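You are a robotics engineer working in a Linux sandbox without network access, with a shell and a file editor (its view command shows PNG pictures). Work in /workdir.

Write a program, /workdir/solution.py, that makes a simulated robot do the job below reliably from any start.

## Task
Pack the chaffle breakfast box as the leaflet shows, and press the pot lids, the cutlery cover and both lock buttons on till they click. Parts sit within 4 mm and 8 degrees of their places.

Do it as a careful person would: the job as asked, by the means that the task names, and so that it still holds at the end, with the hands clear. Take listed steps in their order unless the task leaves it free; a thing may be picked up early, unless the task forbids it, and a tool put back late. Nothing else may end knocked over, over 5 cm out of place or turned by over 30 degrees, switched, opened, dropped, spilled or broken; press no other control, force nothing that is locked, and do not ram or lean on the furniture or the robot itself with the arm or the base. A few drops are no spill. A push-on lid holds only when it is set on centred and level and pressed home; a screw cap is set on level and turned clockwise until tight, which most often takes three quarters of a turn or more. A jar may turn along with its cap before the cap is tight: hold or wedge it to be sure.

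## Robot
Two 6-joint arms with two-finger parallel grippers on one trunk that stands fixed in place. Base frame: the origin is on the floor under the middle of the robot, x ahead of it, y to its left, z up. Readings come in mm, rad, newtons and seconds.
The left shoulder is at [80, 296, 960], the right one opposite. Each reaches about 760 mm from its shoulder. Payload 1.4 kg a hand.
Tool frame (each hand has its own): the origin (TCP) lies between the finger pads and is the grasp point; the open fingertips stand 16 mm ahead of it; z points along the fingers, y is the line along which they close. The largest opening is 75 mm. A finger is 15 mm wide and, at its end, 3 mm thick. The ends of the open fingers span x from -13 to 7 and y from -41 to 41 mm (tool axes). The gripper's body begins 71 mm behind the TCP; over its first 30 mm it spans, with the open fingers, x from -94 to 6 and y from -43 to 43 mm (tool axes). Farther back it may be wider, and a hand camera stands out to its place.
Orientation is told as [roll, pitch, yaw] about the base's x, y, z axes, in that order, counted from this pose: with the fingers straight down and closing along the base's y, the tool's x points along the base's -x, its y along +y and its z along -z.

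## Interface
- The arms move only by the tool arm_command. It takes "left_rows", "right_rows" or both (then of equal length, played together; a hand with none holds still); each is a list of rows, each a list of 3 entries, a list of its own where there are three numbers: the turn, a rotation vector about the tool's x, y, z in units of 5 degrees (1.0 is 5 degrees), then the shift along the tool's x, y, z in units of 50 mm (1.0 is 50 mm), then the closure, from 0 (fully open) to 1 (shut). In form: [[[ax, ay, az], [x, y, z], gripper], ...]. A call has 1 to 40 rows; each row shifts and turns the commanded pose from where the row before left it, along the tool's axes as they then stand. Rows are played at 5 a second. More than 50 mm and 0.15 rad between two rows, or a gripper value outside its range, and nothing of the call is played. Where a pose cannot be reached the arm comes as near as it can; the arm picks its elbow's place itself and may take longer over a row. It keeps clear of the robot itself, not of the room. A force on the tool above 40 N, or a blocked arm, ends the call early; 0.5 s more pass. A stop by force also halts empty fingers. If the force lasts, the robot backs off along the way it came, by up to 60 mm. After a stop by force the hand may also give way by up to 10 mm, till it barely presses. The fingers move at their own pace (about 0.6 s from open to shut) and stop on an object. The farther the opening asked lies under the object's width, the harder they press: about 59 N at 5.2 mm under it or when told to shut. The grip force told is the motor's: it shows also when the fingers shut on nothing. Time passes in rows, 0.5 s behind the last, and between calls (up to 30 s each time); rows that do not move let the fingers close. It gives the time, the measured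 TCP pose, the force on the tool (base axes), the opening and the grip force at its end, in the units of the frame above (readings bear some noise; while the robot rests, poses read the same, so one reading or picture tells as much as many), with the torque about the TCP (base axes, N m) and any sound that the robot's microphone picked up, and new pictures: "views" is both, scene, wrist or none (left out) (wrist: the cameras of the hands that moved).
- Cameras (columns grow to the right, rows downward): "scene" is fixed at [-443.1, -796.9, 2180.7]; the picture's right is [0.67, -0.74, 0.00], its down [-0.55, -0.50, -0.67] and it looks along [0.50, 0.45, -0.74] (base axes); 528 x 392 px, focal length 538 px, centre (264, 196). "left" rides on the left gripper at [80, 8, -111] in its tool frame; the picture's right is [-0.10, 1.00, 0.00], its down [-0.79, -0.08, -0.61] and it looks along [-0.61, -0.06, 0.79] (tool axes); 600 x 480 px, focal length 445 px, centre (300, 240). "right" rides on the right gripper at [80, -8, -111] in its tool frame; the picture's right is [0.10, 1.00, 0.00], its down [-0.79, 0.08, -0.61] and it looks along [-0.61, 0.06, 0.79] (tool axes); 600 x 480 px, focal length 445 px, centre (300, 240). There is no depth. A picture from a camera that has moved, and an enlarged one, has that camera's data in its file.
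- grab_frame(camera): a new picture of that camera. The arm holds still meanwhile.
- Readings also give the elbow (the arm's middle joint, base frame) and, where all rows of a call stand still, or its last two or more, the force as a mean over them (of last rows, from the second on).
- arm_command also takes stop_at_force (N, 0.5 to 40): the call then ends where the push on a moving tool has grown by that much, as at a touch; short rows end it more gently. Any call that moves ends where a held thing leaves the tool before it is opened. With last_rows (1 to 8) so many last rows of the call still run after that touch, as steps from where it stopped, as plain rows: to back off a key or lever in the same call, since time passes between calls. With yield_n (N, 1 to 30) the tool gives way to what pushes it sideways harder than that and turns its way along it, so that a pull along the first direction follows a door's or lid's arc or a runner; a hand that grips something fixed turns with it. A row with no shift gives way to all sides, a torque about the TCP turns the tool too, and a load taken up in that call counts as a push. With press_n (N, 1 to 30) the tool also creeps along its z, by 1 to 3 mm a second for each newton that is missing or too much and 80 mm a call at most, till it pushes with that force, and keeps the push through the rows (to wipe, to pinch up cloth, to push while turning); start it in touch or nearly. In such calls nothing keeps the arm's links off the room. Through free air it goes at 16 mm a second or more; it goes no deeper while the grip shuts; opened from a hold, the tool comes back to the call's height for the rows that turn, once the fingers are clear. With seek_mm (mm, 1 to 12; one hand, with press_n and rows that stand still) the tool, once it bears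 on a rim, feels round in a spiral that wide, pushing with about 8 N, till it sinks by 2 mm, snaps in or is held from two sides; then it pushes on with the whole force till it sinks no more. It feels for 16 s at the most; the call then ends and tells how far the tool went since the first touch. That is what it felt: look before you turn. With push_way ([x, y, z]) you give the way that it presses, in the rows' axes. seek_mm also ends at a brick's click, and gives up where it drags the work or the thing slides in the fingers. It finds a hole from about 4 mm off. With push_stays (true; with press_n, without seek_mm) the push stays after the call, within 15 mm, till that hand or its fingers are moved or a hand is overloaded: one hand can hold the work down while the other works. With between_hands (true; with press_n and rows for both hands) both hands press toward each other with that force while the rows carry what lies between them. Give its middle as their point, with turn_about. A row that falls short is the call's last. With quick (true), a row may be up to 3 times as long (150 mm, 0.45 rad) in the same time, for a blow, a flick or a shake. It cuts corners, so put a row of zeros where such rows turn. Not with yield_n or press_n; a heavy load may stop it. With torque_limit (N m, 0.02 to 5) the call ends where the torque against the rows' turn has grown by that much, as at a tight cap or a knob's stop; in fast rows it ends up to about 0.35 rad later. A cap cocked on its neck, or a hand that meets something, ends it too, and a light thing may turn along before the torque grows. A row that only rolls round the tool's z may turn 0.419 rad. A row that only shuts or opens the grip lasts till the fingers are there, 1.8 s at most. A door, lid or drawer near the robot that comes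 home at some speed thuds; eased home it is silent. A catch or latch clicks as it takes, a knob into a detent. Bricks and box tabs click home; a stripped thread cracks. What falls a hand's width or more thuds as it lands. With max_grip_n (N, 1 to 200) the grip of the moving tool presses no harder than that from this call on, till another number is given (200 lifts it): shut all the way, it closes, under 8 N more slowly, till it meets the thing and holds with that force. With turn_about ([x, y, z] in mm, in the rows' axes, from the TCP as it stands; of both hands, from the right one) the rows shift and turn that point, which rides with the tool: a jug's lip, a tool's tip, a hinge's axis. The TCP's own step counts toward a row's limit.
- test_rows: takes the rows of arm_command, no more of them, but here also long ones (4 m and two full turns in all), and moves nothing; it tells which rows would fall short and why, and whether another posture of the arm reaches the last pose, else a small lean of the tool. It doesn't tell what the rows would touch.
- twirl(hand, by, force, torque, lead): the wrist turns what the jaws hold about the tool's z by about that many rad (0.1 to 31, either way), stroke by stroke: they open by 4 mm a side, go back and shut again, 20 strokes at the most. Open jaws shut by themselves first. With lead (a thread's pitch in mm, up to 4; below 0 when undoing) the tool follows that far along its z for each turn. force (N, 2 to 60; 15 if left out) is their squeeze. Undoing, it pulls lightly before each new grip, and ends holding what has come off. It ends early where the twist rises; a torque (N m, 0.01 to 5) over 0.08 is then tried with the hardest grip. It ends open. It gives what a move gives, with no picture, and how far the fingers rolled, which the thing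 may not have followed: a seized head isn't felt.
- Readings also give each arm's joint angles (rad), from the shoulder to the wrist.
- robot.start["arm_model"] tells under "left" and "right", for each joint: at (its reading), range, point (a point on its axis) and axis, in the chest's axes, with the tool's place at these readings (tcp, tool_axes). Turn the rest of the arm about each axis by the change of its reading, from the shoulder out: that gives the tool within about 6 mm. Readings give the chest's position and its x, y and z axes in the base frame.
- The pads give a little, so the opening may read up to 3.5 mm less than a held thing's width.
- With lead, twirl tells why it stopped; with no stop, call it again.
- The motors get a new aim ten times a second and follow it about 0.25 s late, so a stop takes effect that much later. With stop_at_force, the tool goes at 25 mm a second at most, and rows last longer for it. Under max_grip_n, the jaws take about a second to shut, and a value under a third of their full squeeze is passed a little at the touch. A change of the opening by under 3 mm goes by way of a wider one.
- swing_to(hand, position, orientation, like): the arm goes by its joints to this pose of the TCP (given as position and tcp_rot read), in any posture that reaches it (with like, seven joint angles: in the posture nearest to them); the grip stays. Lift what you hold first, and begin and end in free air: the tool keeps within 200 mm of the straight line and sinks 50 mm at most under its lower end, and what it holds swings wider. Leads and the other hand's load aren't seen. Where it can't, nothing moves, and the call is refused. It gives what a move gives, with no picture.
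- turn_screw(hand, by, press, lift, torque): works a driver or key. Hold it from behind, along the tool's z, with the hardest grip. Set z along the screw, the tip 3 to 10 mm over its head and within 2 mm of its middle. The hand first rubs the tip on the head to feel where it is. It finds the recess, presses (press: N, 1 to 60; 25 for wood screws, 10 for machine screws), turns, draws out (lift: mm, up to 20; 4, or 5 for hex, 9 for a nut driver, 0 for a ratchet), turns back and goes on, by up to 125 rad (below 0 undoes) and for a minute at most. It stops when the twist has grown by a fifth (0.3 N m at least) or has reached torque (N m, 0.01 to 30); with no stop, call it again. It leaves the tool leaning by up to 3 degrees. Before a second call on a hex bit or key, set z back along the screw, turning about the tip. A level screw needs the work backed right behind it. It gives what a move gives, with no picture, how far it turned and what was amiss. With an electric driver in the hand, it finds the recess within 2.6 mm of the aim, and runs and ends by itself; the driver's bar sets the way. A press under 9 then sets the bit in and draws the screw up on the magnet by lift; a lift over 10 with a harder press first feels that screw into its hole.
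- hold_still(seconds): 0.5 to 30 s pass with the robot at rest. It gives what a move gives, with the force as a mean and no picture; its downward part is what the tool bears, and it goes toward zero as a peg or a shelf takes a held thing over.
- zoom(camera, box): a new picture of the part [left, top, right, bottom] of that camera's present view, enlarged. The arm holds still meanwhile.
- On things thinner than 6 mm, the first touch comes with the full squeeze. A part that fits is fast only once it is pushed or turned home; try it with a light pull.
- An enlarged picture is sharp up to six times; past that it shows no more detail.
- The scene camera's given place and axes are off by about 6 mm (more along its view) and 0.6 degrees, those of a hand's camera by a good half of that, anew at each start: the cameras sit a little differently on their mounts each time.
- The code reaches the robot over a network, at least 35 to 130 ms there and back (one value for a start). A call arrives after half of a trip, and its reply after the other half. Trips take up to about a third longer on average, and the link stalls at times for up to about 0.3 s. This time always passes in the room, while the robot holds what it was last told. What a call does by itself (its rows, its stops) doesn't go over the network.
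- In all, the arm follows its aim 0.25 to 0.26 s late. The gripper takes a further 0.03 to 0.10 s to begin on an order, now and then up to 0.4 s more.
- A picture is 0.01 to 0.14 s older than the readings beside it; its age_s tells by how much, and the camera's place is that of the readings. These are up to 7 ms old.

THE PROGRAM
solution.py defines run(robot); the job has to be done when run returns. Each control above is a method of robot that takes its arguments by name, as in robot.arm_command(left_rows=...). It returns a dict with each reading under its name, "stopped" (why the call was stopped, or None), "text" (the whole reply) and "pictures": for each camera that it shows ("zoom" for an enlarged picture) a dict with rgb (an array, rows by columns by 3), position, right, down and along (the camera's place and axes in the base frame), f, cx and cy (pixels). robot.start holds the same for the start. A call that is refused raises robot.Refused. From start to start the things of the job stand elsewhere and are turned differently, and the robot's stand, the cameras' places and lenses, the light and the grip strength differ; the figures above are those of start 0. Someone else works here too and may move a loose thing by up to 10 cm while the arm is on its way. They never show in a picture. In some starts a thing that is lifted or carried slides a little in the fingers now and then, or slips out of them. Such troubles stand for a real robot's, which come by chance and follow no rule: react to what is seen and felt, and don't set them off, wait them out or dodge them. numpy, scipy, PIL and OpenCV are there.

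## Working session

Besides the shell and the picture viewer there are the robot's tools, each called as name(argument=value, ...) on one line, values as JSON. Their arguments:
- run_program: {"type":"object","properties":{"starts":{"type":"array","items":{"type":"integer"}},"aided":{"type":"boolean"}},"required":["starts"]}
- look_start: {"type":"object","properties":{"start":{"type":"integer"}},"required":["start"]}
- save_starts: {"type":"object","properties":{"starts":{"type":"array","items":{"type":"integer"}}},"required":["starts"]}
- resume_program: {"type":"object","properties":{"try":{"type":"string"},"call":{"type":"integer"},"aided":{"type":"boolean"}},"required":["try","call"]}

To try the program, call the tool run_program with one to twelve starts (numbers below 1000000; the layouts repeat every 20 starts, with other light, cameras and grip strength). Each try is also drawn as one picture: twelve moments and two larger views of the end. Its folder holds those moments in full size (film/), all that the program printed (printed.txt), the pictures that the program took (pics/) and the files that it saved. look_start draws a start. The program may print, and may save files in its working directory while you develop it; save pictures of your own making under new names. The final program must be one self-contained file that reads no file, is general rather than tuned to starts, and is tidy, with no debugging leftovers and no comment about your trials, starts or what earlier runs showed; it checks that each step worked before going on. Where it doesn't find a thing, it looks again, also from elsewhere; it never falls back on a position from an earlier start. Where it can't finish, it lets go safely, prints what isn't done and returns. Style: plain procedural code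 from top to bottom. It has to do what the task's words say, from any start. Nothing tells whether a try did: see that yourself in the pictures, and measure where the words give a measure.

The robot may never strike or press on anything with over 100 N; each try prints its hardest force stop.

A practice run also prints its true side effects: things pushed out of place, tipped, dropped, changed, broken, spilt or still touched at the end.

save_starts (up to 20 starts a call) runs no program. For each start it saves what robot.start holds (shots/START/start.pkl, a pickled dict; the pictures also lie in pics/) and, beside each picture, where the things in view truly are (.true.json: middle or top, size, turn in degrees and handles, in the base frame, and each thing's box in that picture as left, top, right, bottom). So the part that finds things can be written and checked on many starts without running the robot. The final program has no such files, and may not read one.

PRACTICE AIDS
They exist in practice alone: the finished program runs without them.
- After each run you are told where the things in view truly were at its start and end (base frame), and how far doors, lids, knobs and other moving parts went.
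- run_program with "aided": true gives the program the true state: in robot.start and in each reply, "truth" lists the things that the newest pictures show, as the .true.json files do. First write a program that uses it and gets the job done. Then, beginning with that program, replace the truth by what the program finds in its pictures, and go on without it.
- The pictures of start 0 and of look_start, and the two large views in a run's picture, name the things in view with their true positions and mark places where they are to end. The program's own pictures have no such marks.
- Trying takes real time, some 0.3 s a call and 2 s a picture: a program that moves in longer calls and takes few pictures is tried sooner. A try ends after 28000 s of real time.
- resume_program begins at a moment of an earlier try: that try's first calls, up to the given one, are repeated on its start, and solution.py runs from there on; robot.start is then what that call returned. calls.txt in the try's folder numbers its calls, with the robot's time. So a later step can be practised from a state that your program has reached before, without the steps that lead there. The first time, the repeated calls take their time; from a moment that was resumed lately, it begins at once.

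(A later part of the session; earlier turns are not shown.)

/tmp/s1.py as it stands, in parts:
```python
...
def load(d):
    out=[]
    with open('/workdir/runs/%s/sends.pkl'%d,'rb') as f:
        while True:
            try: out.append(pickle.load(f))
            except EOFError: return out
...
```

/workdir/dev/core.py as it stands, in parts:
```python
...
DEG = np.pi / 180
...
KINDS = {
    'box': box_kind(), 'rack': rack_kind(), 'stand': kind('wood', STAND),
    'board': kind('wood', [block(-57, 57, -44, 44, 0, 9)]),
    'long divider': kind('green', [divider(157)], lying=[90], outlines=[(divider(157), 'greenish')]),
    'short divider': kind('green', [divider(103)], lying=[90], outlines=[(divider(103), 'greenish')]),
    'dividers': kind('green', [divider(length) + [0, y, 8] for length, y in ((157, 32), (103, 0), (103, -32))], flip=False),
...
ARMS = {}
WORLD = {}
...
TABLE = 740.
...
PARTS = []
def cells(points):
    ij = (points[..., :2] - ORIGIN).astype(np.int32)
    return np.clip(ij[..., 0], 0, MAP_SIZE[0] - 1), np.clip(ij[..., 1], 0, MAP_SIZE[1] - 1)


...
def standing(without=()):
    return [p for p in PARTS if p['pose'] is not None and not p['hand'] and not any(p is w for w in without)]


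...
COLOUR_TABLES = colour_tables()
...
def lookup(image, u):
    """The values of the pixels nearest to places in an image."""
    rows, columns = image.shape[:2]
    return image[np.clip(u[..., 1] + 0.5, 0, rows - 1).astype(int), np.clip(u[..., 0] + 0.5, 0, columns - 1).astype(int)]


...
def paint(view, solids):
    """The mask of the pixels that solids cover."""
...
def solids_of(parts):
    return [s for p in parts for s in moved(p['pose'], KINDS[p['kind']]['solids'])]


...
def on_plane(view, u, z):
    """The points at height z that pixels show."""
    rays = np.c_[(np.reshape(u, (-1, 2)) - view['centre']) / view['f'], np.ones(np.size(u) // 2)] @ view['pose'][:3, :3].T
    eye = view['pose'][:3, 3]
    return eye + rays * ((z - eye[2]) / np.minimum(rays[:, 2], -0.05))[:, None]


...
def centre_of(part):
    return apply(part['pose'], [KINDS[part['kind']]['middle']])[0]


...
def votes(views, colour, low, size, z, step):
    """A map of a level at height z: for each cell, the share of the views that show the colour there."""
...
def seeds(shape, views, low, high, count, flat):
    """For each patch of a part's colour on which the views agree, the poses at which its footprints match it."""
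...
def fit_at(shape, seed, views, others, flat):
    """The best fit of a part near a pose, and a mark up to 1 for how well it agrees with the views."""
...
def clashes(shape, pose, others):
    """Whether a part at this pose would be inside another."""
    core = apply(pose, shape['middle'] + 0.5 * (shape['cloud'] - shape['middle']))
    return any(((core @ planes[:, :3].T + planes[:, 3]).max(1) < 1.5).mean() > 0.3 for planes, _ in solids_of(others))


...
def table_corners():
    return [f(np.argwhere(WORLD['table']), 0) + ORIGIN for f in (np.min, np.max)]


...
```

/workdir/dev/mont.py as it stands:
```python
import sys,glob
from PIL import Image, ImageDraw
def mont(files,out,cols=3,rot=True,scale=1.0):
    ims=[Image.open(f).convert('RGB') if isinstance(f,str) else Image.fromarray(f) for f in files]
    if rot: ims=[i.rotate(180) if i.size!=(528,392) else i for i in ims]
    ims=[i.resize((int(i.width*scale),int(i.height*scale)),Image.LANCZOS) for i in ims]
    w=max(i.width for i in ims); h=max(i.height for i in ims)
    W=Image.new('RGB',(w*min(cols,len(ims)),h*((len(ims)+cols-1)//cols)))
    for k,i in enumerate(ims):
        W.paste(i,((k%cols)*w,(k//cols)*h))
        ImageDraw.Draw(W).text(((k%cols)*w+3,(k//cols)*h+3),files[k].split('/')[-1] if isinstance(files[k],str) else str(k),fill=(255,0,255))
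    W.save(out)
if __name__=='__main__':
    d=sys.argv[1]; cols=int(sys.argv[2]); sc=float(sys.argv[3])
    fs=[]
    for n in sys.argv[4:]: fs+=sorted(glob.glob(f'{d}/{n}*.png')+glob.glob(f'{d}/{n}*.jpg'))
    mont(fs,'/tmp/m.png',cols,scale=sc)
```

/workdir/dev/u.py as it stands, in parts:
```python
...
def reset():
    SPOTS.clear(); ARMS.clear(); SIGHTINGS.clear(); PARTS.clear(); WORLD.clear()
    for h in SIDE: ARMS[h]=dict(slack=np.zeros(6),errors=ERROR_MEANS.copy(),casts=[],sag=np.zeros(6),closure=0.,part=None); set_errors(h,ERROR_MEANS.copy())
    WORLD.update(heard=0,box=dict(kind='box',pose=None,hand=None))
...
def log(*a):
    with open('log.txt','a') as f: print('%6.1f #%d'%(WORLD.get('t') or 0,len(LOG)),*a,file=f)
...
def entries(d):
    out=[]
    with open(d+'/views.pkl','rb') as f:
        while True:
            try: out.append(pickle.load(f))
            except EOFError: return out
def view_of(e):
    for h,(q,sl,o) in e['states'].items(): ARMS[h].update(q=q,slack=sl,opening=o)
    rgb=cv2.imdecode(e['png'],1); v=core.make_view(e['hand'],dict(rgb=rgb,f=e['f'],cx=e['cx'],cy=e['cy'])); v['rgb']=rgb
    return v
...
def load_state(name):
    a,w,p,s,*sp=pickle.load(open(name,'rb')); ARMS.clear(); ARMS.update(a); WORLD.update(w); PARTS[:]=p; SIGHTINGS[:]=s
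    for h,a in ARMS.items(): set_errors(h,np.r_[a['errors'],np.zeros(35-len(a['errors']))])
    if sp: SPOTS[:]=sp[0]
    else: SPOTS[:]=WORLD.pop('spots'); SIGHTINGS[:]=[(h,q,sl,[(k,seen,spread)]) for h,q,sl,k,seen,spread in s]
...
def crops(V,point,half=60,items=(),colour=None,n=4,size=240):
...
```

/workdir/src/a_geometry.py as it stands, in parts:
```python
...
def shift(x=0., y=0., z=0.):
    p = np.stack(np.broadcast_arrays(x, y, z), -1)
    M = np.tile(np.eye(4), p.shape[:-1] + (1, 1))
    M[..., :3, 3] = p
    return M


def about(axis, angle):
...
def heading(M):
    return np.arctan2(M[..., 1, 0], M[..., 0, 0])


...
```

View /tmp/m.png

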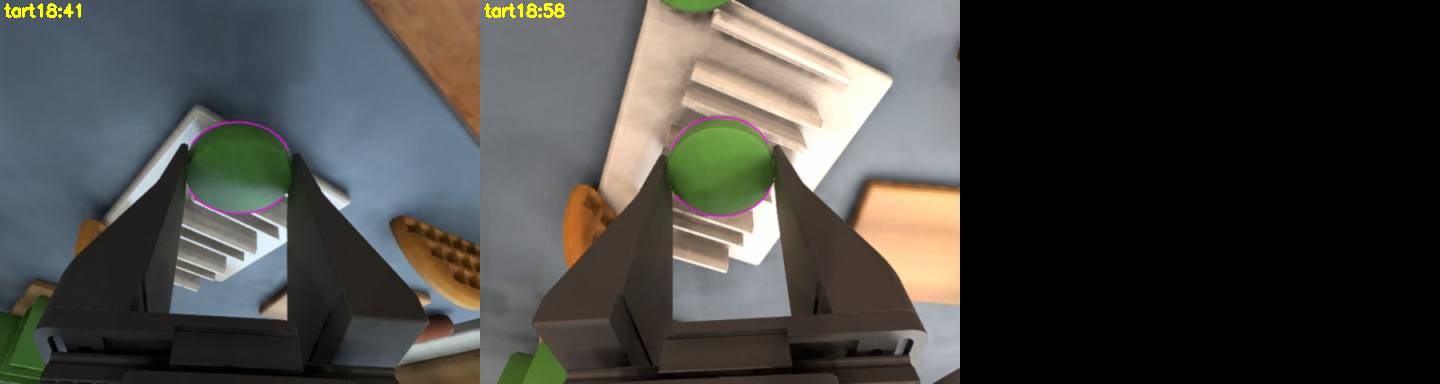

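```bash
cd /workdir; cat src/b_models.py; cat > /tmp/p2.py <<'E'
import sys,glob; sys.path.insert(0,'/workdir/dev')
from u import *
for k in range(20):
    try: reset(); load_state('/workdir/states/start%s/state.pkl'%k)
    except Exception: continue
    print(k,len(PARTS),[(p['kind'],centre_of(p).round()[:2],round(heading(p['pose'])/DEG)) for p in PARTS if p['kind'] in('rack','board')])
E
python3 /tmp/p2.py
```

```text
# ---------------------------------------------------------------- what the parts look like

# Hue (degrees) and strength are measured from the table's own colour; brightness is on a log scale.
COLOURS = {      # hue from, to; strength from, to; brightness from
    'table': (-360, 720, -1, 0.085, 3.9), 'white': (25, 85, 0.115, 0.38, 4.3), 'green': (92, 130, 0.4, 9, 0),
    'teal': (155, 185, 0.3, 9, 0), 'blue': (192, 230, 0.22, 9, 0), 'pale blue': (175, 240, 0.085, 0.33, 4.3),
    'yellow': (67, 90, 0.7, 9, 0), 'orange': (39, 66, 0.82, 9, 0), 'golden': (46, 69, 0.66, 1.3, 0),
    'brown': (21, 42, 0.42, 0.98, 0), 'red': (-8, 20, 0.55, 9, 0), 'wood': (44, 66, 0.42, 0.85, 0),
    'warm': (5, 75, 0.25, 9, 0), 'greenish': (85, 150, 0.12, 9, 0), 'pale': (-360, 720, 0.07, 0.36, 3.8)}


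def kind(colour, pieces, lines=(), spin=None, flip=True, lying=(), **more):
    """A part of convex pieces that stands on its origin; lines are further edges to be seen on it.

    It looks alike when turned about its spin axis, and with flip when turned end for end.
    It can also lie rolled over by the angles in lying.
    """
    hull = np.vstack(pieces)
    size, middle = np.ptp(hull, axis=0), (hull.min(0) + hull.max(0)) / 2
    alike = about(2, np.array([0, np.pi] if flip and spin != 2 else [0.]))
    if spin is not None:
        alike = (alike[:, None] @ shift(*middle) @ about(spin, np.arange(0, 360, 5) * DEG) @ shift(*-middle)).reshape(-1, 4, 4)
    rests = about(0, np.array([0., *lying]) * DEG) @ shift(*-middle)
    rests[:, 2, 3] -= apply(rests, hull)[..., 2].min(1)
    few = hull[np.unique((hull @ (directions(-3, -1, 0, 1, 3) / size).T).argmax(0))]
    cloud = np.vstack([few] + [(few + np.roll(few, k, 0)) / 2 for k in (1, 3)])
    return {'colour': colour, 'sign': (colour, 0.5), 'solids': [solid(corners, -0.3) for corners in pieces], 'hull': few, 'cloud': cloud,
            'outlines': [(corners, colour) for corners in pieces] + [(corners, None) for corners in lines],
            'size': size, 'middle': middle, 'spin': spin, 'flip': flip and spin != 2, 'alike': alike, 'rests': rests, **more}


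def tub(a, b, r, heights):
    return np.vstack([disc(r, heights, n=12) + [x, y, 0] for x in (a - r, r - a) for y in (b - r, r - b)])


def slot(x, y, length, gap, thick, top, foot=3.):
    """Two ribs with chamfered tops, running along x."""
    section = [(0, foot), (thick, foot), (thick, top), (thick - 0.4, top), (0, top - 3.7)]
    return [np.array([(x + e * length / 2, y + s * (gap / 2 + v), z) for e in (1, -1) for v, z in section]) for s in (1, -1)]


def turned(profile, n=32):
    """A round body from pairs of radius and height."""
    return np.vstack([disc(r, (z,), n=n) for r, z in profile])


FLOOR, RIM = 3., 61.2
CHAFFLE_ROWS, SAUSAGE_ROWS, DIVIDER_ROWS = (26, -2, -30, -58), (-27.7, -62), (48, -5)
RINGS, RING_ROW, PINS = (29.7, 81.7), 38.3, (-123.3, 123.3)


def box_kind():
    a, b, wall = 111., 82.8, 2.5
    ribs = [rib for y in CHAFFLE_ROWS for rib in slot(-55.2, y, 50.2, 15.5, 2.4, 18)]
    ribs += [rib for y in SAUSAGE_ROWS for rib in slot(55.2, y, 40, 22.5, 2.4, 11.9)]
    for s, y in zip((-1, 1), DIVIDER_ROWS):
        ribs += slot(s * 17, y, 18, 4.3, 2.6, 17.4) + slot(s * (a - wall - 3.1), y, 6.2, 4.3, 2.6, 54.8)
        ribs += [rib[:, [1, 0, 2]] for rib in slot(s * (b - wall - 3.1), 0, 6.2, 4.3, 2.6, 54.8)]
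    tabs = [rounded(block(s * (a - 1), s * 133, -12.4, 12.4, 54.4, 59.8), 1.2) for s in (1, -1)]
    pins = [turned([(3, RIM), (3, 73.7), (1.4, 76.6)], 12) + [x, 0, 0] for x in PINS]
    rings = [disc(23.3, (FLOOR, 10.1), x, RING_ROW) for x in RINGS]
    walls = [block(-a + 2, a - 2, s * (b - wall), s * (b - 0.2), 0.5, RIM - 0.3) for s in (1, -1)]
    walls += [block(s * (a - wall), s * (a - 0.2), -b + 2, b - 2, 0.5, RIM - 0.3) for s in (1, -1)]
    profile = ((1.9, 0), (0.6, 0.6), (0, 1.9), (0, RIM - 1.3), (0.4, RIM - 0.4), (1.3, RIM))
    outlines = [(np.vstack([tub(a - k, b - k, 5.5 - k, (z,)) for k, z in profile]), 'white'), (tub(a - 2.15, b - 2.15, 4, (RIM - 0.4,)), None)]
    outlines += list(zip(rings + tabs, ('orange', 'pale blue', 'white', 'white'))) + [(c, None) for c in pins + ribs]
    return kind('white', walls + ribs + tabs + pins + [block(-a + 2, a - 2, -b + 2, b - 2, 0.5, FLOOR - 0.5)],
                outlines=outlines, hull=block(-a, a, -b, b, 0, RIM))


def divider(length):
    return np.vstack([block(-length / 2, length / 2, -1.5, 1.5, 3, 54), block(3 - length / 2, length / 2 - 3, -1.5, 1.5, 0, 0)])


def chaffle_kind():
    a = np.linspace(0, np.pi, 17)
    body = np.vstack([np.c_[r * np.cos(a), np.full(17, y), r * np.sin(a)] for r, y in ((44.1, -6.4), (46.4, -2.8), (46.4, 2.8), (44.1, 6.4))])
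    return kind('golden', [body], lying=[90], outlines=[(body, 'warm')])


def sausage_kind():
    profile = [(r, s * x) for s in (1, -1) for r, x in ((9.9, 37.5), (7.5, 44), (2.9, 46.3))]
    return kind('brown', [turned(profile, 16)[:, ::-1] + [0, 0, 9.7]], spin=0)


def lid_kind():
    tabs = [block(s * 110.3, s * 134, -13.6, 13.6, 0, 4.9) for s in (1, -1)]
    plate, tray = block(-110.8, 110.8, -82.7, 82.7, 0, 4.2), block(-77.7, 77.7, -24.8, 24.8, 4.2, 16.7)
    walls = [block(-77.7, 77.7, y - 1.3, y + 1.3, 4.2, 16.7) for y in (-23.5, 0, 23.5)]
    walls += [block(s * 75.1, s * 77.7, -24.8, 24.8, 4.2, 16.7) for s in (1, -1)]
    lines = [tray, tray[1::2]] + [disc(4.1, (4.9,), x) for x in PINS] + [panel(-75.1, 75.1, s * 1.3, s * 22.2, 16.7) for s in (1, -1)]
    return kind('teal', [plate] + tabs + walls, outlines=[(c, 'teal') for c in [plate] + tabs] + [(c, None) for c in lines], hull=plate)


def cutlery_kind(colour, head):
    pieces = [rounded(block(-69.5, 19.5, -3.9, 3.9, 1.5, 7.5), 1.5), block(20, 37, -3.2, 3.2, 0.3, 4), head]
    return kind(colour, pieces, flip=False, hull=block(-71, 71, -5.4, 5.4, 0, 8))


def rack_kind():
    ribs = [rib for y in (-48, -16, 16, 48) for rib in slot(0, y, 60, 16, 2.5, 22, 6)]
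    base = block(-50.5, 50.5, -63, 63, 0, 6)
    return kind('white', [base] + ribs, outlines=[(base, 'white')] + [(rib, None) for rib in ribs], sign=('white', 0.25))


BEARERS = ('rack', 'board', 'stand', 'lid', 'cover')
STAND = [block(-60, 60, -48, 48, 0, 8)] + [rib for y in (-32, 0, 32) for rib in slot(0, y, 83, 4, 4, 24, 8)]
IN_STAND = [('long divider', shift(0, 32, 8)), ('short divider', shift(0, 0, 8)), ('short divider', shift(0, -32, 8))]
KINDS = {
    'box': box_kind(), 'rack': rack_kind(), 'stand': kind('wood', STAND),
    'board': kind('wood', [block(-57, 57, -44, 44, 0, 9)]),
    'long divider': kind('green', [divider(157)], lying=[90], outlines=[(divider(157), 'greenish')]),
    'short divider': kind('green', [divider(103)], lying=[90], outlines=[(divider(103), 'greenish')]),
    'dividers': kind('green', [divider(length) + [0, y, 8] for length, y in ((157, 32), (103, 0), (103, -32))], flip=False),
    'sausage': sausage_kind(), 'chaffle': chaffle_kind(), 'lid': lid_kind(),
    'ice pack': kind('blue', [rounded(block(-41.7, 41.7, -7.6, 7.6, 4.3, 48.7), 4.3)], lying=[90]),
    'syrup pot': kind('warm', [disc(19.1, (0, 37.6))], [disc(17.7, (37.6,))], spin=2, full=True),
    'cheese pot': kind('pale', [disc(19.1, (0, 37.6))], [disc(17.7, (37.6,))], spin=2, full=True, sign=('white', 0.85)),
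    'pot lid': kind('green', [turned([(22.6, 0), (22.6, 9), (22, 10.7)])], spin=2),
    'button': kind('red', [turned([(10, 0), (10, 12.4), (9.55, 14.3)], 24)], spin=2),
    'fork': cutlery_kind('yellow', block(35.3, 71, -9, 9, 0.5, 3.5)),
    'spoon': cutlery_kind('orange', disc(1, (1.5, 4.5)) * [18, 9, 1] + [53, 0, 0]),
    'cover': kind('white', [block(-81.8, 81.8, -28.6, 28.6, 0, 11.6)])}
KINDS['dividers']['rests'] = np.eye(4)[None]

0 24 [('rack', array([449., 237.]), -84), ('board', array([416., 419.]), 83)]
1 24 [('rack', array([452., 238.]), 89), ('board', array([412., 391.]), 108)]
2 24 [('rack', array([446., 140.]), 90), ('board', array([451., 319.]), -107)]
3 24 [('rack', array([442., 193.]), -90), ('board', array([429., 349.]), 89)]
4 24 [('rack', array([443., 224.]), -87), ('board', array([426., 395.]), 90)]
5 24 [('rack', array([425., 122.]), 86), ('board', array([424., 295.]), -90)]
6 24 [('rack', array([444., 242.]), 90), ('board', array([433., 398.]), 90)]
7 24 [('rack', array([451., 242.]), -90), ('board', array([425., 433.]), 91)]
8 24 [('rack', array([486., 247.]), -101), ('board', array([462., 436.]), 75)]
9 24 [('rack', array([ 393., -112.]), 90), ('board', array([384.,  44.]), 90)]
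10 24 [('rack', array([451., 140.]), 81), ('board', array([409., 292.]), 72)]
11 24 [('rack', array([390., 287.]), 89), ('board', array([397., 425.]), 91)]
12 24 [('rack', array([461., 342.]), -90), ('board', array([450., 496.]), -90)]
14 24 [('rack', array([445., 196.]), -89), ('board', array([435., 352.]), 91)]
15 23 [('rack', array([389., 196.]), -89)]
17 24 [('rack', array([392.,  90.]), 90), ('board', array([367., 257.]), -88)]
18 22 []
19 23 [('rack', array([462., 143.]), 90)]
```

```bash
cd /workdir; cat src/e_vision.py
```

```text
# ---------------------------------------------------------------- seeing

def colour_tables():
    a, b, light = np.meshgrid((np.arange(192) - 96) / 48, (np.arange(192) - 120) / 48, 3 + np.arange(16) / 6, indexing='ij')
    hue, strength = (np.arctan2(-b, a) / DEG + 60) % 360 - 60, np.hypot(a, b)

    def within(v, low, high, soft):
        return np.clip(np.minimum(v - low, high - v) / soft + 0.5, 0, 1)
    return {name: (within(hue, h0, h1, 5) * within(np.log(strength + 0.05), np.log(max(s0 + 0.05, 1e-3)), np.log(s1 + 0.05), 0.2)
                   * within(light, l0, 9, 0.3)).astype(np.float32).ravel() for name, (h0, h1, s0, s1, l0) in COLOURS.items()}


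COLOUR_TABLES = colour_tables()


def make_view(hand, picture):
    """A picture with its camera's pose, its colour codes and what of the robot stands in it."""
    arm = ARMS[hand]
    rgb = picture['rgb'].astype(np.float32)
    logs = np.log(cv2.GaussianBlur(rgb, (0, 0), 0.9) + 10)
    a, b, light = logs[..., 0] - logs[..., 1], logs[..., 2] - logs[..., 1], logs @ np.float32([0.33, 0.34, 0.33])
    cast, chroma = np.array([-0.1, 0.09]), np.stack([a, b], -1)[::4, ::4][abs(light[::4, ::4] - 4.8) < 0.4]
    for _ in range(6):
        table = chroma[norm(chroma - cast) < 0.07]
        cast = table.mean(0) if len(table) > 50 else cast
    if len(table) > 2000 and len(arm['casts']) < 25:
        arm['casts'].append(cast)
    cast = np.median(arm['casts'] or [cast], 0)
    i, j, k = (np.clip(v + 0.5, 0, n - 1).astype(np.int32) for v, n in
               (((a - cast[0]) * 48 + 96, 192), ((b - cast[1]) * 48 + 120, 192), ((light - 3) * 6, 16)))
    view = dict(hand=hand, soft=cv2.GaussianBlur(np.sqrt(rgb + 4) * 512, (0, 0), 0.7).astype(np.int16), codes=(i * 192 + j) * 16 + k,
                f=picture['f'], centre=np.array([picture['cx'], picture['cy']]) - 0.5,
                states={h: (a['q'].copy(), a['slack'].copy(), a['opening']) for h, a in ARMS.items()})
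    return pose_view(view)


def spread_at(pose, mm, degrees):
    """The covariance, in the base frame, of shifts and of turns about a pose's origin."""
    return adjoint(pose) @ np.linalg.inv(weights(mm, mm, mm, degrees, degrees, degrees)) @ adjoint(pose).T


def pose_view(view):
    """Sets a view's pose, and the robot in it, by the present calibration."""
    view['robot'] = []
    for hand, (q, slack, opening) in view['states'].items():
        frames = links(hand, q + error_terms(hand, q, slack) @ ARMS[hand]['errors'][6:30])
        view['robot'] += arm_solids(hand, frames, opening, hand != view['hand'])
        if hand == view['hand']:
            view['pose'] = frames[6] @ mount(hand)
    view['slop'] = spread_at(view['pose'] @ shift(z=150), 0.7, 0.15)
    view['free'] = np.pad(1 - paint(view, view['robot']), 1)
    return view


def take(hand):
    return make_view(hand, read(WORLD['robot'].grab_frame(camera=hand))['pictures'][hand])


def colour_map(view, colour):
    return COLOUR_TABLES[colour][view['codes']]


def lookup(image, u):
    """The values of the pixels nearest to places in an image."""
    rows, columns = image.shape[:2]
    return image[np.clip(u[..., 1] + 0.5, 0, rows - 1).astype(int), np.clip(u[..., 0] + 0.5, 0, columns - 1).astype(int)]


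def pixels(view, points):
    """Where points in the camera's frame appear."""
    return points[..., :2] / np.maximum(points[..., 2:], 1) * view['f'] + view['centre']


def paint(view, solids):
    """The mask of the pixels that solids cover."""
    mask = np.zeros(view['codes'].shape, np.uint8)
    back = inverse(view['pose'])
    for _, corners in solids:
        X = apply(back, corners)
        ahead, behind = X[X[:, 2] >= 20], X[X[:, 2] < 20]
        if len(ahead):
            t = (ahead[:, None, 2:] - 20) / (ahead[:, None, 2:] - behind[:, 2:])
            X = np.vstack([ahead, (ahead[:, None] + t * (behind - ahead[:, None])).reshape(-1, 3)])
            cv2.fillConvexPoly(mask, cv2.convexHull(pixels(view, X).round().astype(np.int32)), 1)
    return mask


def solids_of(parts):
    return [s for p in parts for s in moved(p['pose'], KINDS[p['kind']]['solids'])]


def outline(view, pose, shape, blockers, spacing=5):
    """Visible points of a part's outlines: place on the part, normal in the picture, colour."""
    M = inverse(view['pose']) @ pose
    found = []
    for corners, colour in shape['outlines']:
        X = apply(M, corners)
        if X[:, 2].min() < 15:
            continue
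        u = pixels(view, X)
        start = cv2.convexHull(u.astype(np.float32), returnPoints=False)[:, 0]
        end = np.roll(start, -1)
        side = u[end] - u[start]
        length = norm(side) + 1e-9
        done = np.r_[0, np.cumsum(length)]
        s = np.arange(spacing / 2, done[-1], spacing)
        k = np.searchsorted(done, s) - 1
        t, near, far = (s - done[k]) / length[k], X[start[k], 2], X[end[k], 2]
        t = t * near / (t * near + (1 - t) * far)
        found.append(np.c_[corners[start[k]] + t[:, None] * (corners[end[k]] - corners[start[k]]),
                           side[k, 1] / length[k], -side[k, 0] / length[k],
                           np.full(len(s), list(COLOURS).index(colour) if colour else -1)])
    points = np.vstack(found + [np.zeros((0, 6))])
    X = apply(M, points[:, :3])
    half = np.array(view['codes'].shape[::-1]) / 2
    inside = (abs(pixels(view, X) - half) < half - 5).all(1)
    points, X, eye = points[inside], apply(view['pose'], X[inside]), view['pose'][:3, 3]
    return points[~hidden(X, eye, moved(pose, shape['solids']) + view['robot'] + blockers)]


def linearised(view, pose, points):
    """Where outline points appear, and how they move along their normals when the part moves."""
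    M = inverse(view['pose']) @ pose
    X, n = apply(M, points[:, :3]), points[:, 3:5]
    g = (np.c_[n, -(X[:, :2] * n).sum(1) / X[:, 2]] * view['f'] / X[:, 2:]) @ M[:3, :3]
    return pixels(view, X), np.c_[g, np.cross(points[:, :3], g)]


def edges(view, u, points, reach):
    """The way from each point to the likeliest edge along its normal (px), and its weight."""
    n, t = points[:, 3:5], np.arange(-reach - 3, reach + 4)
    line = (u[:, None] + t[:, None] * n[:, None]).astype(np.float32)
    aside = (1.5 * n[:, None, ::-1] * [-1, 1]).astype(np.float32)
    profile = sum(cv2.remap(view['soft'], line + k * aside, None, cv2.INTER_LINEAR, borderMode=cv2.BORDER_REPLICATE)
                  for k in (-1, 0, 1)) / np.float32(192)
    slope = norm(profile[:, 3:-1] - profile[:, 1:-3]) / 2
    g = slope[:, 1:-1]
    score = np.where((g >= slope[:, :-2]) & (g > slope[:, 2:]), np.minimum(g, 8 + 0.1 * g), 0)
    codes = lookup(view['codes'], line)
    belongs = np.ones(g.shape)
    for index in np.unique(points[points[:, 5] >= 0, 5]):
        these = points[:, 5] == index
        p = COLOUR_TABLES[list(COLOURS)[int(index)]][codes[these]]
        inner = np.max([p[:, :-6], p[:, 1:-5], p[:, 2:-4]], 0)
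        belongs[these] = 0.1 + 0.9 * inner * (1 - 0.3 * (p[:, 5:-1] + p[:, 6:]))
    score = score * belongs * np.exp(-(t[3:-3] / reach) ** 2)
    k, i = score.argmax(1), np.arange(len(u))
    before, peak, after = slope[i, k], slope[i, k + 1], slope[i, k + 2]
    way = t[k + 3] + np.clip(0.5 * (before - after) / (before - 2 * peak + after - 1e-9), -0.5, 0.5)
    return way, np.clip((peak - 1) / 3, 0, 1) * (score[i, k] > 0) * np.minimum(1, 2.5 * belongs[i, k])


def track(shape, pose, views, prior, reaches=(8, 5, 3, 2, 2), blockers=(), centre=None):
    """Fits a part's outlines to the edges in the views. The prior holds it near the centre pose.

    Each view may be off by its own slop. Returns the pose, the information that the pictures give about it,
    the share of the outline that lies on edges, the number of points that were to be seen,
    and for each view by itself its information and its pull on the pose.
    """
    centre = pose if centre is None else centre
    apart = np.zeros((len(views), 6))
    for turn, reach in enumerate(reaches):
        if turn % 3 == 0:
            sets = [outline(view, pose @ screw(v), shape, list(blockers)) for view, v in zip(views, apart)]
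        local, found = adjoint(inverse(pose)), []
        for k, (view, points) in enumerate(zip(views, sets)):
            if len(points) > 3:
                u, J = linearised(view, pose @ screw(apart[k]), points)
                found.append((k, J, *edges(view, u, points, reach), local @ view['slop'] @ local.T))
        if not found:
            return pose, np.zeros((6, 6)), 0., 0, []
        offset, before, step = unscrew(inverse(centre) @ pose), apart.copy(), np.zeros(6)
        for width in (0.7, 0.35, 0.25, 0.25):
            terms, evidence = [], []
            for k, J, way, weight, slop in found:
                w = weight / (1 + ((way - J @ (step + apart[k] - before[k])) / (reach * width)) ** 2) / (0.6 * reach) ** 2
                H = J.T @ (J * w[:, None])
                evidence.append((views[k], H, J.T @ (w * way) + H @ before[k]))
                terms.append(np.linalg.solve(np.eye(6) + H @ slop, np.c_[H, evidence[-1][2]]))
            information, pull = np.sum(terms, 0)[:, :6], np.sum(terms, 0)[:, 6]
            step = np.linalg.solve(information + prior, pull - prior @ offset)
            for (k, *_, slop), term in zip(found, terms):
                apart[k] = slop @ (term[:, 6] - term[:, :6] @ step)
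        pose = pose @ screw(step)
    fits = np.concatenate([weight * (abs(way - J @ (step + apart[k] - before[k])) < 1.2) for k, J, way, weight, _ in found])
    return pose, information, fits.mean(), len(fits), [(view, H, pull - H @ step) for view, H, pull in evidence]


COMPASS = np.float32([np.cos(np.arange(20) * np.pi / 10), np.sin(np.arange(20) * np.pi / 10)])


def overlap(view, maps, shape, poses):
    """How well a part at each pose fills a patch of its colour and ends where that ends."""
    colour, seen = maps
    X = apply(inverse(view['pose']) @ poses, shape['hull'])
    u = pixels(view, X).astype(np.float32)
    each = np.arange(len(u))[:, None]
    corners = u[each, (u @ COMPASS).argmax(1)]
    sides = np.roll(corners, -1, 1) - corners
    length = norm(sides) + 1e-6
    done = np.cumsum(length, 1)
    s = (np.arange(28, dtype=np.float32) + 0.5) / 28 * done[:, -1:]
    k = (done[:, None] < s[..., None]).sum(2)
    along = sides[each, k] / length[each, k, None]
    rim = corners[each, k] + along * (s - done[each, k] + length[each, k])[..., None]
    middle, out = rim.mean(1, keepdims=True), along[..., ::-1] * np.float32([1, -1])
    total = 0.
    for scale, margin, gain in ((0.3, 0, 0.25), (0.65, 0, 0.35), (0.92, 0, 0.4), (1.03, 2.5, -0.35), (1.14, 4, -0.25)):
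        p = middle + (rim - middle) * scale + out * margin + 1
        total = total + gain * (lookup(seen, p) * (lookup(colour, p) - (0.3 if gain > 0 else 0))).mean(1)
    return np.where(X[..., 2].min(1) > 30, total, 0)


def hunting_maps(view, shape, blockers=()):
    colour = np.max([colour_map(view, name) for name in set(shape['colour'].split('+'))], 0)
    return np.pad(colour, 1), view['free'] * np.pad(1 - paint(view, blockers), 1)


def hunt(shape, poses, views, maps, spread, rounds=6, keep=12):
    """Improves candidate poses by trial; the columns of spread are the moves that are tried."""
    scores = np.zeros(0)
    for turn in range(rounds + 1):
        scores = sum(overlap(view, m, shape, poses) for view, m in zip(views, maps))
        best = np.argsort(-scores)[:keep]
        if turn == rounds:
            return poses[best], scores[best]
        moves = RANDOM.normal(size=(len(best), 20, spread.shape[1])) @ spread.T * 0.65 ** turn
        moves[:, 0] = 0
        poses = (poses[best, None] @ screw(moves.reshape(-1, 6)).reshape(len(best), 20, 4, 4)).reshape(-1, 4, 4)


def on_plane(view, u, z):
    """The points at height z that pixels show."""
    rays = np.c_[(np.reshape(u, (-1, 2)) - view['centre']) / view['f'], np.ones(np.size(u) // 2)] @ view['pose'][:3, :3].T
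    eye = view['pose'][:3, 3]
    return eye + rays * ((z - eye[2]) / np.minimum(rays[:, 2], -0.05))[:, None]


# ---------------------------------------------------------------- calibrating on the box

# An arm's errors: its camera's mount, the four terms of error_terms for each joint, and the place of its base.
ERROR_UNITS = np.r_[np.ones(3), np.full(27, DEG), np.ones(3), DEG, DEG]
ERROR_MEANS = ERROR_UNITS * np.r_[0, 0, 0, -0.3, 0, 0,
                                  0, 0.2, 0, 0, 0, 0,
                                  0, 0.035, 0.02, 0.33, 0.25, 0,
                                  -0.085, 0, 0, 0, -0.03, -0.05,
                                  0, 0, 0, 0.05, 0.115, 0,
                                  0, 0, -2.9, 0, -0.75]
ERROR_SIGMAS = ERROR_UNITS * np.r_[2.3, 2.3, 4.3, 0.2, 0.15, 0.27,
                                   0.4, 0.15, 0.25, 2.3, 1.1, 2.5,
                                   0.01, 0.01, 0.012, 0.05, 0.25, 0.01,
                                   0.03, 0.012, 0.012, 0.02, 0.015, 0.012,
                                   0.01, 0.03, 0.01, 0.03, 0.035, 0.01,
                                   10, 2, 1.5, 0.23, 0.21]
JOINT_NOISE = np.array([0.05, 0.03, 0.03, 0.03, 0.03, 0.03]) * DEG
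SIGHTINGS = []
SPOTS = []


def camera_model(hand, q, slack):
    """The camera's pose, and how it moves (base frame) with the arm's errors and with its joints."""
    terms = error_terms(hand, q, slack)
    frames = links(hand, q + terms @ ARMS[hand]['errors'][6:30])
    camera, screws = frames[6] @ mount(hand), joint_screws(hand, frames)
    return camera, np.c_[adjoint(camera), screws @ terms, adjoint(ARMS[hand]['base'])[:, :5]], screws


def calibrate(rounds=3):
    """Fits both arms' errors, and the poses of things that stand flat on the table, to all sightings of them."""
    n = len(ERROR_SIGMAS)
    for _ in range(rounds):
        H = np.zeros((2 * n + 6 * len(SPOTS),) * 2)
        g = np.zeros(len(H))
        for k, arm in enumerate(ARMS.values()):
            H[k * n:k * n + n, k * n:k * n + n] = np.diag(ERROR_SIGMAS ** -2)
            g[k * n:k * n + n] = (ERROR_MEANS - arm['errors']) / ERROR_SIGMAS ** 2
        for k, spot in enumerate(SPOTS):
            at, flat = slice(2 * n + 6 * k, 2 * n + 6 * k + 6), weights(300, 300, 0.3, 0.05, 0.05, 90)
            H[at, at] = flat
            g[at] = flat @ unscrew(inverse(spot) @ shift(*spot[:2, 3], TABLE) @ about(2, heading(spot)))
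        for hand, q, slack, things in SIGHTINGS:
            camera, by_errors, by_joints = camera_model(hand, q, slack)
            first, J = list(ARMS).index(hand) * n, np.zeros((6 * len(things), len(H)))
            misses, spreads, local = [], [], np.vstack([adjoint(inverse(SPOTS[k])) for k, _, _ in things])
            J[:, first:first + n] = -local @ by_errors
            for i, (k, seen, spread) in enumerate(things):
                J[6 * i:6 * i + 6, 2 * n + 6 * k:2 * n + 6 * k + 6] = np.eye(6)
                misses.append(unscrew(inverse(SPOTS[k]) @ camera @ seen))
                loose = local[6 * i:6 * i + 6] @ by_joints * JOINT_NOISE
                spreads.append((spread + loose @ loose.T) * (misses[-1] @ np.linalg.solve(spread + loose @ loose.T, misses[-1]) / 20) + spread)
            loose = local @ by_joints * JOINT_NOISE
            WJ = np.linalg.solve(block_diag(*spreads) + loose @ loose.T, J)
            H, g = H + J.T @ WJ, g + WJ.T @ np.concatenate(misses)
        step = np.linalg.solve(H, g)
        for k, (hand, arm) in enumerate(ARMS.items()):
            set_errors(hand, arm['errors'] + step[k * n:k * n + n])
        SPOTS[:] = [spot @ screw(v) for spot, v in zip(SPOTS, step[2 * n:].reshape(-1, 6))]


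def note_sightings(view, fits):
    """Keeps for the calibration what single fits in a view gave, by the number of the thing's spot."""
    floor = np.linalg.inv(weights(0.2, 0.2, 0.2, 0.07, 0.07, 0.04))
    things = [(k, inverse(view['pose']) @ pose, 1.5 * np.linalg.inv(information + weights(30, 30, 30, 10, 10, 10)) + floor)
              for k, (pose, information, *_) in fits.items()]
    if things:
        SIGHTINGS.append((view['hand'], *view['states'][view['hand']][:2], things))


def alone(view):
    """The view as a frame of its own, without the doubt about its pose."""
    return [{**view, 'slop': np.zeros((6, 6))}]


def search_box(view, near=None, blockers=()):
    """Looks for the box in one view whose pose may be some degrees off; returns the best fit."""
    shape, view = KINDS['box'], alone(view)[0]
    maps = hunting_maps(view, shape)
    if near is None:
        rows, columns = np.nonzero(cv2.erode(maps[0] * maps[1], np.ones((9, 9)))[::4, ::4] > 0.5)
        if len(rows) < 30:
            return None
        k = RANDOM.integers(len(rows), size=2500)
        x, y, _ = on_plane(view, np.c_[columns[k], rows[k]] * 4., TABLE + 30).T
        poses = shift(x, y, TABLE) @ about(2, RANDOM.uniform(0, np.pi, len(k)))
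    else:
        poses = near @ screw(RANDOM.normal(size=(500, 6)) * [22, 22, 5, 0.02, 0.02, 0.08])
    order = np.argsort(-overlap(view, maps, shape, poses))[:150]
    poses, fits = poses[order], []
    for _ in range(5 if near is None else 2):
        if not len(poses):
            break
        alike = (norm(poses[:, :2, 3] - poses[0, :2, 3]) < 45) & (abs(np.sin(heading(poses) - heading(poses[0]))) < 0.4)
        pose = hunt(shape, poses[alike], [view], [maps], np.diag([12, 12, 8, 0.035, 0.035, 0.08]), keep=8)[0][0]
        poses = poses[~alike]
        coarse = {**shape, 'outlines': shape['outlines'][:1]}
        pose = track(coarse, pose, [view], weights(30, 30, 15, 3, 3, 8), (18, 14, 10, 8, 6, 4), blockers)[0]
        for flip in (0, np.pi) if near is None else (0,):
            fits.append(track(shape, pose @ about(2, flip), [view], weights(10, 10, 10, 2, 2, 3), (7, 5, 4, 3, 2, 2), blockers))
        if max(fit[2] * (fit[3] > 200) for fit in fits) > 0.65:
            break
    return max(fits, key=lambda fit: fit[2] * min(fit[3], 300))
```

```bash
cd /workdir; cat > /tmp/p3.py <<'E'
import sys,glob; sys.path.insert(0,'/workdir/dev')
from u import *
out=[]
for s in (18,15):
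    reset(); load_state('/workdir/states/start%s/state.pkl'%s); E=entries('/workdir/runs/021_start%d'%s)
    V=[view_of(e) for e in E[18:34]]; print(len(V))
    low,high=table_corners(); size=((high-low)/3).astype(int)
    for c in ('white','wood','table'):
        m=votes(V,c,low,size,TABLE+5,3.); out.append(np.dstack([(m[::-1,::-1]*255).astype(np.uint8)]*3))
    keep=list(PARTS)
    for name in ('rack','board'):
        PARTS[:]=[p for p in keep if p['kind'] in ('box','stand','lid','ice pack') or 'divider' in p['kind']]
        sh=KINDS[name]
        for seed in seeds(sh,V,low-40,high+40,7,True):
            pose,mark=fit_at(sh,seed[0],V,standing(),True); print(s,name,seed[0][:2,3].round(),None if pose is None else (pose[:2,3].round(),round(heading(pose)/DEG),round(mark,2),clashes(sh,pose,standing())))
    ims=crops(V,[390,140 if s==18 else 350,745],110,colour='white' if s==18 else 'wood',n=3,size=200)+crops(V,[390,330,745],110,colour='wood',n=3,size=200)[:6*(s==18)]
    out+=ims
out=[cv2.resize(o,(240,200)) for o in out]
while len(out)%6: out.append(out[0]*0)
cv2.imwrite('/tmp/m.png',np.vstack([np.hstack(out[i:i+6]) for i in range(0,len(out),6)])[...,::-1])
E
python3 /tmp/p3.py
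```

```text
16
18 rack [372. 136.] (array([374., 129.]), 95, np.float64(0.36), False)
18 rack [ 399. -434.] (array([ 406., -433.]), 161, np.float64(0.21), False)
18 rack [ 411. -398.] (array([ 426., -397.]), 179, np.float64(0.25), False)
18 rack [ 510. -152.] (array([ 514., -162.]), -94, np.float64(0.33), False)
18 rack [501. -35.] (array([506., -29.]), 179, np.float64(0.31), False)
18 rack [ 813. -248.] (array([ 806., -243.]), 4, np.float64(0.27), False)
18 rack [ 804. -605.] None
18 board [393. 310.] (array([394., 312.]), 108, np.float64(0.37), False)
18 board [573. 163.] None
18 board [525. 148.] None
18 board [381. 346.] None
18 board [423. 337.] None
18 board [540. 184.] None
18 board [561. 127.] None
16
15 rack [394. 196.] (array([388., 196.]), 91, np.float64(0.72), False)
15 rack [499.   1.] (array([499.,  -0.]), -179, np.float64(0.44), False)
15 rack [358. 196.] (array([373., 195.]), 90, np.float64(0.47), False)
15 rack [430. 196.] (array([420., 196.]), -90, np.float64(0.49), False)
15 rack [ 424. -338.] (array([ 412., -330.]), 178, np.float64(0.18), False)
15 rack [ 412. -293.] (array([ 406., -295.]), -170, np.float64(0.21), False)
15 rack [496. -95.] None
15 board [385. 397.] (array([388., 398.]), -83, np.float64(0.38), False)
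15 board [538. 220.] (array([545., 217.]), -105, np.float64(0.3), True)
15 board [391. 358.] (array([389., 383.]), -83, np.float64(0.23), False)
15 board [502. 232.] None
15 board [349. 388.] None
15 board [529. 259.] None
15 board [511. 193.] None
```

View /tmp/m.png

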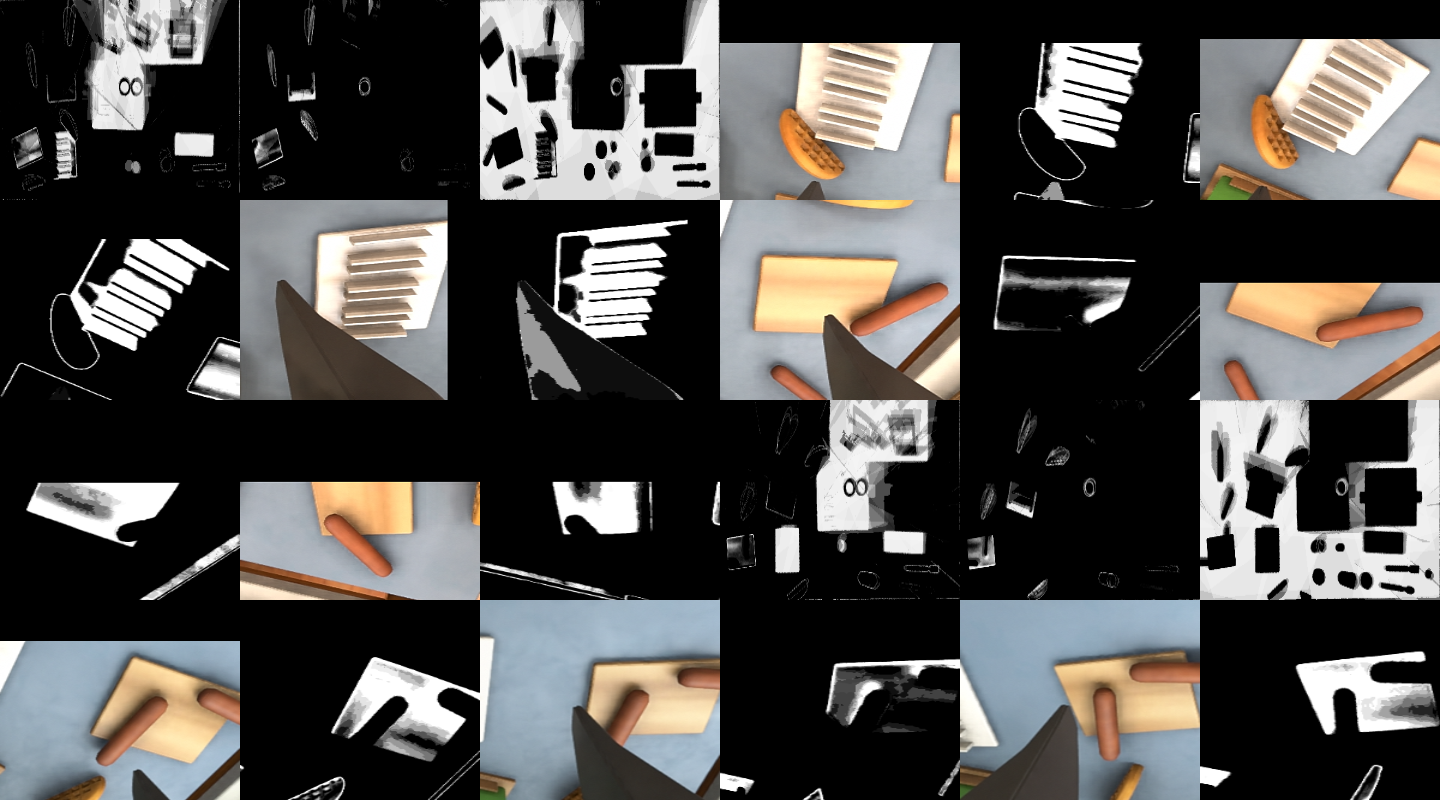

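```bash
cd /workdir; ls runs | tr '\n' ' '; ls shots | tr '\n' ' '; du -sh runs; df -h . | tail -1; cat > /tmp/c1.py <<'E'
import sys,glob; sys.path.insert(0,'/workdir/dev')
from u import *
D={}
for s in range(20):
    try: reset(); load_state('/workdir/states/start%s/state.pkl'%s)
    except Exception: continue
    runs=[d for d in sorted(glob.glob('/workdir/runs/*_start%d'%s)) if os.path.exists(d+'/views.pkl')]
    d=[r for r in runs if r[14:17] in('009','013','014','017','019','020','021')]
    E=[]
    for r in d[::-1]:
        E=entries(r)[:34]
        if len(E)>25 and E[0]['t']<20: break
    V=[view_of(e) for e in E[16:34]]
    if s==18: PARTS.extend([dict(kind='rack',pose=shift(374,129,740)@about(2,95*DEG),hand=None),dict(kind='board',pose=shift(394,312,740)@about(2,108*DEG),hand=None)])
    if s==15: PARTS.extend([dict(kind='board',pose=shift(388,398,740)@about(2,-83*DEG),hand=None)])
    for v in V:
        eye=v['pose'][:3,3]; cover=1-v['free'][1:-1,1:-1]; masks=[paint(v,solids_of([p])) for p in PARTS]
        cast=np.median(ARMS[v['hand']]['casts'],0)
        for k,p in enumerate(PARTS):
            m=cv2.erode(masks[k],np.ones((5,5)))&(1-cv2.dilate(np.max([cover]+[masks[j] for j in range(len(PARTS)) if j!=k and (centre_of(PARTS[j])[2]>centre_of(p)[2]-8)],0),np.ones((5,5))))
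            if m.sum()>30:
                idx=np.flatnonzero(m.ravel())[::max(1,m.sum()//300)]
                D.setdefault((s,p['kind']),[]).append(np.c_[cv2.GaussianBlur(v['rgb'],(0,0),0.9).reshape(-1,3)[idx],np.tile(cast,(len(idx),1))])
        pts=on_plane(v,np.stack(np.meshgrid(np.arange(5,600,20),np.arange(5,480,20)),-1),TABLE); uu=np.stack(np.meshgrid(np.arange(5,600,20),np.arange(5,480,20)),-1).reshape(-1,2)
        ok=WORLD['table'][cells(pts)]&(WORLD['fixtures'][cells(pts)]<741)&(lookup(cv2.dilate(np.max(masks+[cover],0),np.ones((15,15))),uu)==0)&(pts[:,0]<700)
        D.setdefault((s,'table'),[]).append(np.c_[lookup(v['rgb'],uu[ok]),np.tile(cast,(ok.sum(),1))])
pickle.dump({k:np.vstack(v) for k,v in D.items()},open('/workdir/dev/colours.pkl','wb'))
E
time python3 /tmp/c1.py
cat > /tmp/c2.py <<'E'
import sys,glob; sys.path.insert(0,'/workdir/dev')
from u import *
D=pickle.load(open('/workdir/dev/colours.pkl','rb'))
def feats(X):
    l=np.log(X[:,:3]+10); a,b,li=l[:,0]-l[:,1]-X[:,3],l[:,2]-l[:,1]-X[:,4],l@[.33,.34,.33]
    i,j,k=(np.clip(v+.5,0,n-1).astype(int) for v,n in((a*48+96,192),(b*48+120,192),((li-3)*6,16)))
    return (np.arctan2(-b,a)/DEG+60)%360-60,np.hypot(a,b),li,(i*192+j)*16+k
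S=sorted({k[0] for k in D})
if __name__=='__main__':
  print(' '*14,*['%3d'%s for s in S])
  for name in sorted({k[1] for k in D}):
    c=KINDS[name]['colour'] if name in KINDS else name
    print('%-14s'%name,*['%3.0f'%(100*COLOUR_TABLES[c][feats(D[s,name])[3]].mean()) if (s,name) in D else '  -' for s in S],'| clip',*['%.0f'%(100*(D[s,name][:,:3].max(1)>250).mean()) if (s,name) in D else '-' for s in S])
  print('%-14s'%'light',*['%3.0f'%np.median(D[s,'table'][:,1]) for s in S])
E
python3 /tmp/c2.py
```

```text
002_start0 003_start3 004_start3 005_start16 005_start3 006_start3 006_start4 006_start5 006_start6 006_start7 006_start8 007_start1 007_start3 007_start4 007_start7 007_start8 008_start1 009_start17 009_start3 009_start9 010_start3 011_start3 012_start3 013_start0 013_start1 013_start10 013_start2 013_start4 013_start5 013_start6 013_start7 013_start8 014_start3 015_start0 015_start3 015_start9 016_start9 017_start0 017_start17 017_start2 017_start3 017_start7 017_start9 018_start3 019_start12 019_start17 019_start19 019_start3 019_start6 019_start8 020_start11 020_start5 020_start7 020_start9 021_start10 021_start14 021_start15 021_start17 021_start18 021_start3 0 1 10 11 12 13 14 15 16 17 18 19 2 3 4 5 6 7 8 9 4.7G	runs
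/dev/vda        252G  6.3G   75G   8% /
                 0   1   2   3   4   5   6   7   8   9  10  11  12  14  15  17  18  19
board           84  87  96  91  99  99  49  93  84  78  93  84  97  98  52  91  42   - | clip 0 3 0 0 0 0 68 0 0 0 0 14 0 0 9 0 76 -
box             94  96  95  94  95  96  95  93  92  96  95  97  92  96  94  96  93  93 | clip 0 0 0 0 0 0 2 0 0 0 1 4 0 0 0 0 7 0
button          93  96  99  95  99  92  99  98  98  95  97 100 100  98  99  99 100  96 | clip 0 0 0 0 0 0 0 0 0 0 0 0 0 0 0 0 2 0
chaffle         95  92  99  95  97  95  90  98  94  96  97  94  93  96  93  95  92  94 | clip 0 2 0 1 0 0 10 0 0 0 1 3 0 0 1 0 12 0
cheese pot      87  82  90  85  85  91  86  94  89  86  88  86  92  87  93  92  90  82 | clip 0 0 1 4 0 0 16 0 0 6 0 30 0 0 0 2 20 0
cover           99 100 100 100 100  98 100 100 100  97 100 100 100 100 100 100  97 100 | clip 0 0 0 0 0 0 11 0 0 0 0 0 0 16 2 0 16 11
fork            94 100  89  98  99  98  86 100  98  91  98  95  98  99  97  95  99  99 | clip 0 0 0 0 0 0 1 0 0 0 0 0 0 0 3 0 0 0
ice pack       100 100 100  99 100 100  97 100 100  99 100 100  94  98 100  98 100 100 | clip 0 0 0 0 0 0 9 0 0 0 0 5 0 4 0 0 0 0
lid             99  98 100 100  97 100  99 100  99 100 100 100  97  99  99  99 100  99 | clip 0 0 0 0 0 0 0 0 0 0 0 0 0 0 0 0 0 0
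long divider    98 100  99 100  99  99 100  99  99  94  99  98 100  96 100  95 100  98 | clip 0 0 0 0 0 0 0 0 0 0 0 0 0 0 0 0 0 0
pot lid         99  95  97  97 100 100  99 100 100 100 100 100 100 100  97  99 100  94 | clip 0 0 0 0 0 0 0 0 0 0 0 0 0 0 0 0 0 0
rack            97  95  99 100  98 100  73  96  99 100  99 100 100 100  99  95  58  99 | clip 2 10 6 6 0 0 45 5 0 7 4 38 2 0 14 4 21 5
sausage         99  98  99  97  99  98  92 100 100  99 100  99 100 100  91  99 100  99 | clip 0 0 0 0 0 0 0 0 0 0 0 0 0 0 0 0 0 0
short divider   78  70  70  69  82  72  74  79  82  70  77  87  72  75  83  81  78  63 | clip 0 0 0 0 0 0 0 0 0 0 0 0 0 0 0 0 0 0
spoon           92  97  83  96  91  89  84  97  92  74  97  96  93  97  85  94  74  97 | clip 0 0 0 0 0 0 0 0 0 0 0 2 0 0 0 0 0 0
stand           76  76  90  72  88  88  76  81  93  84  88  85  88  89  80  75  84  89 | clip 0 0 0 0 0 0 0 0 0 0 0 0 0 0 0 0 0 0
syrup pot       98 100 100  99  99  99 100  99  98 100 100 100  94 100 100 100 100  88 | clip 0 0 0 0 1 0 0 0 0 0 0 0 2 0 0 0 0 0
table           98  99 100  99 100  99  99 100 100  99 100  99 100  99  99  99  99  97 | clip 0 0 0 0 0 0 0 0 0 0 0 0 0 0 0 0 1 0
light          107 111 118 112 104 111 132 112 114 121 114 128 113 117 129 103 132 125
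real	0m58.310s
user	0m52.823s
sys	0m2.037s
```

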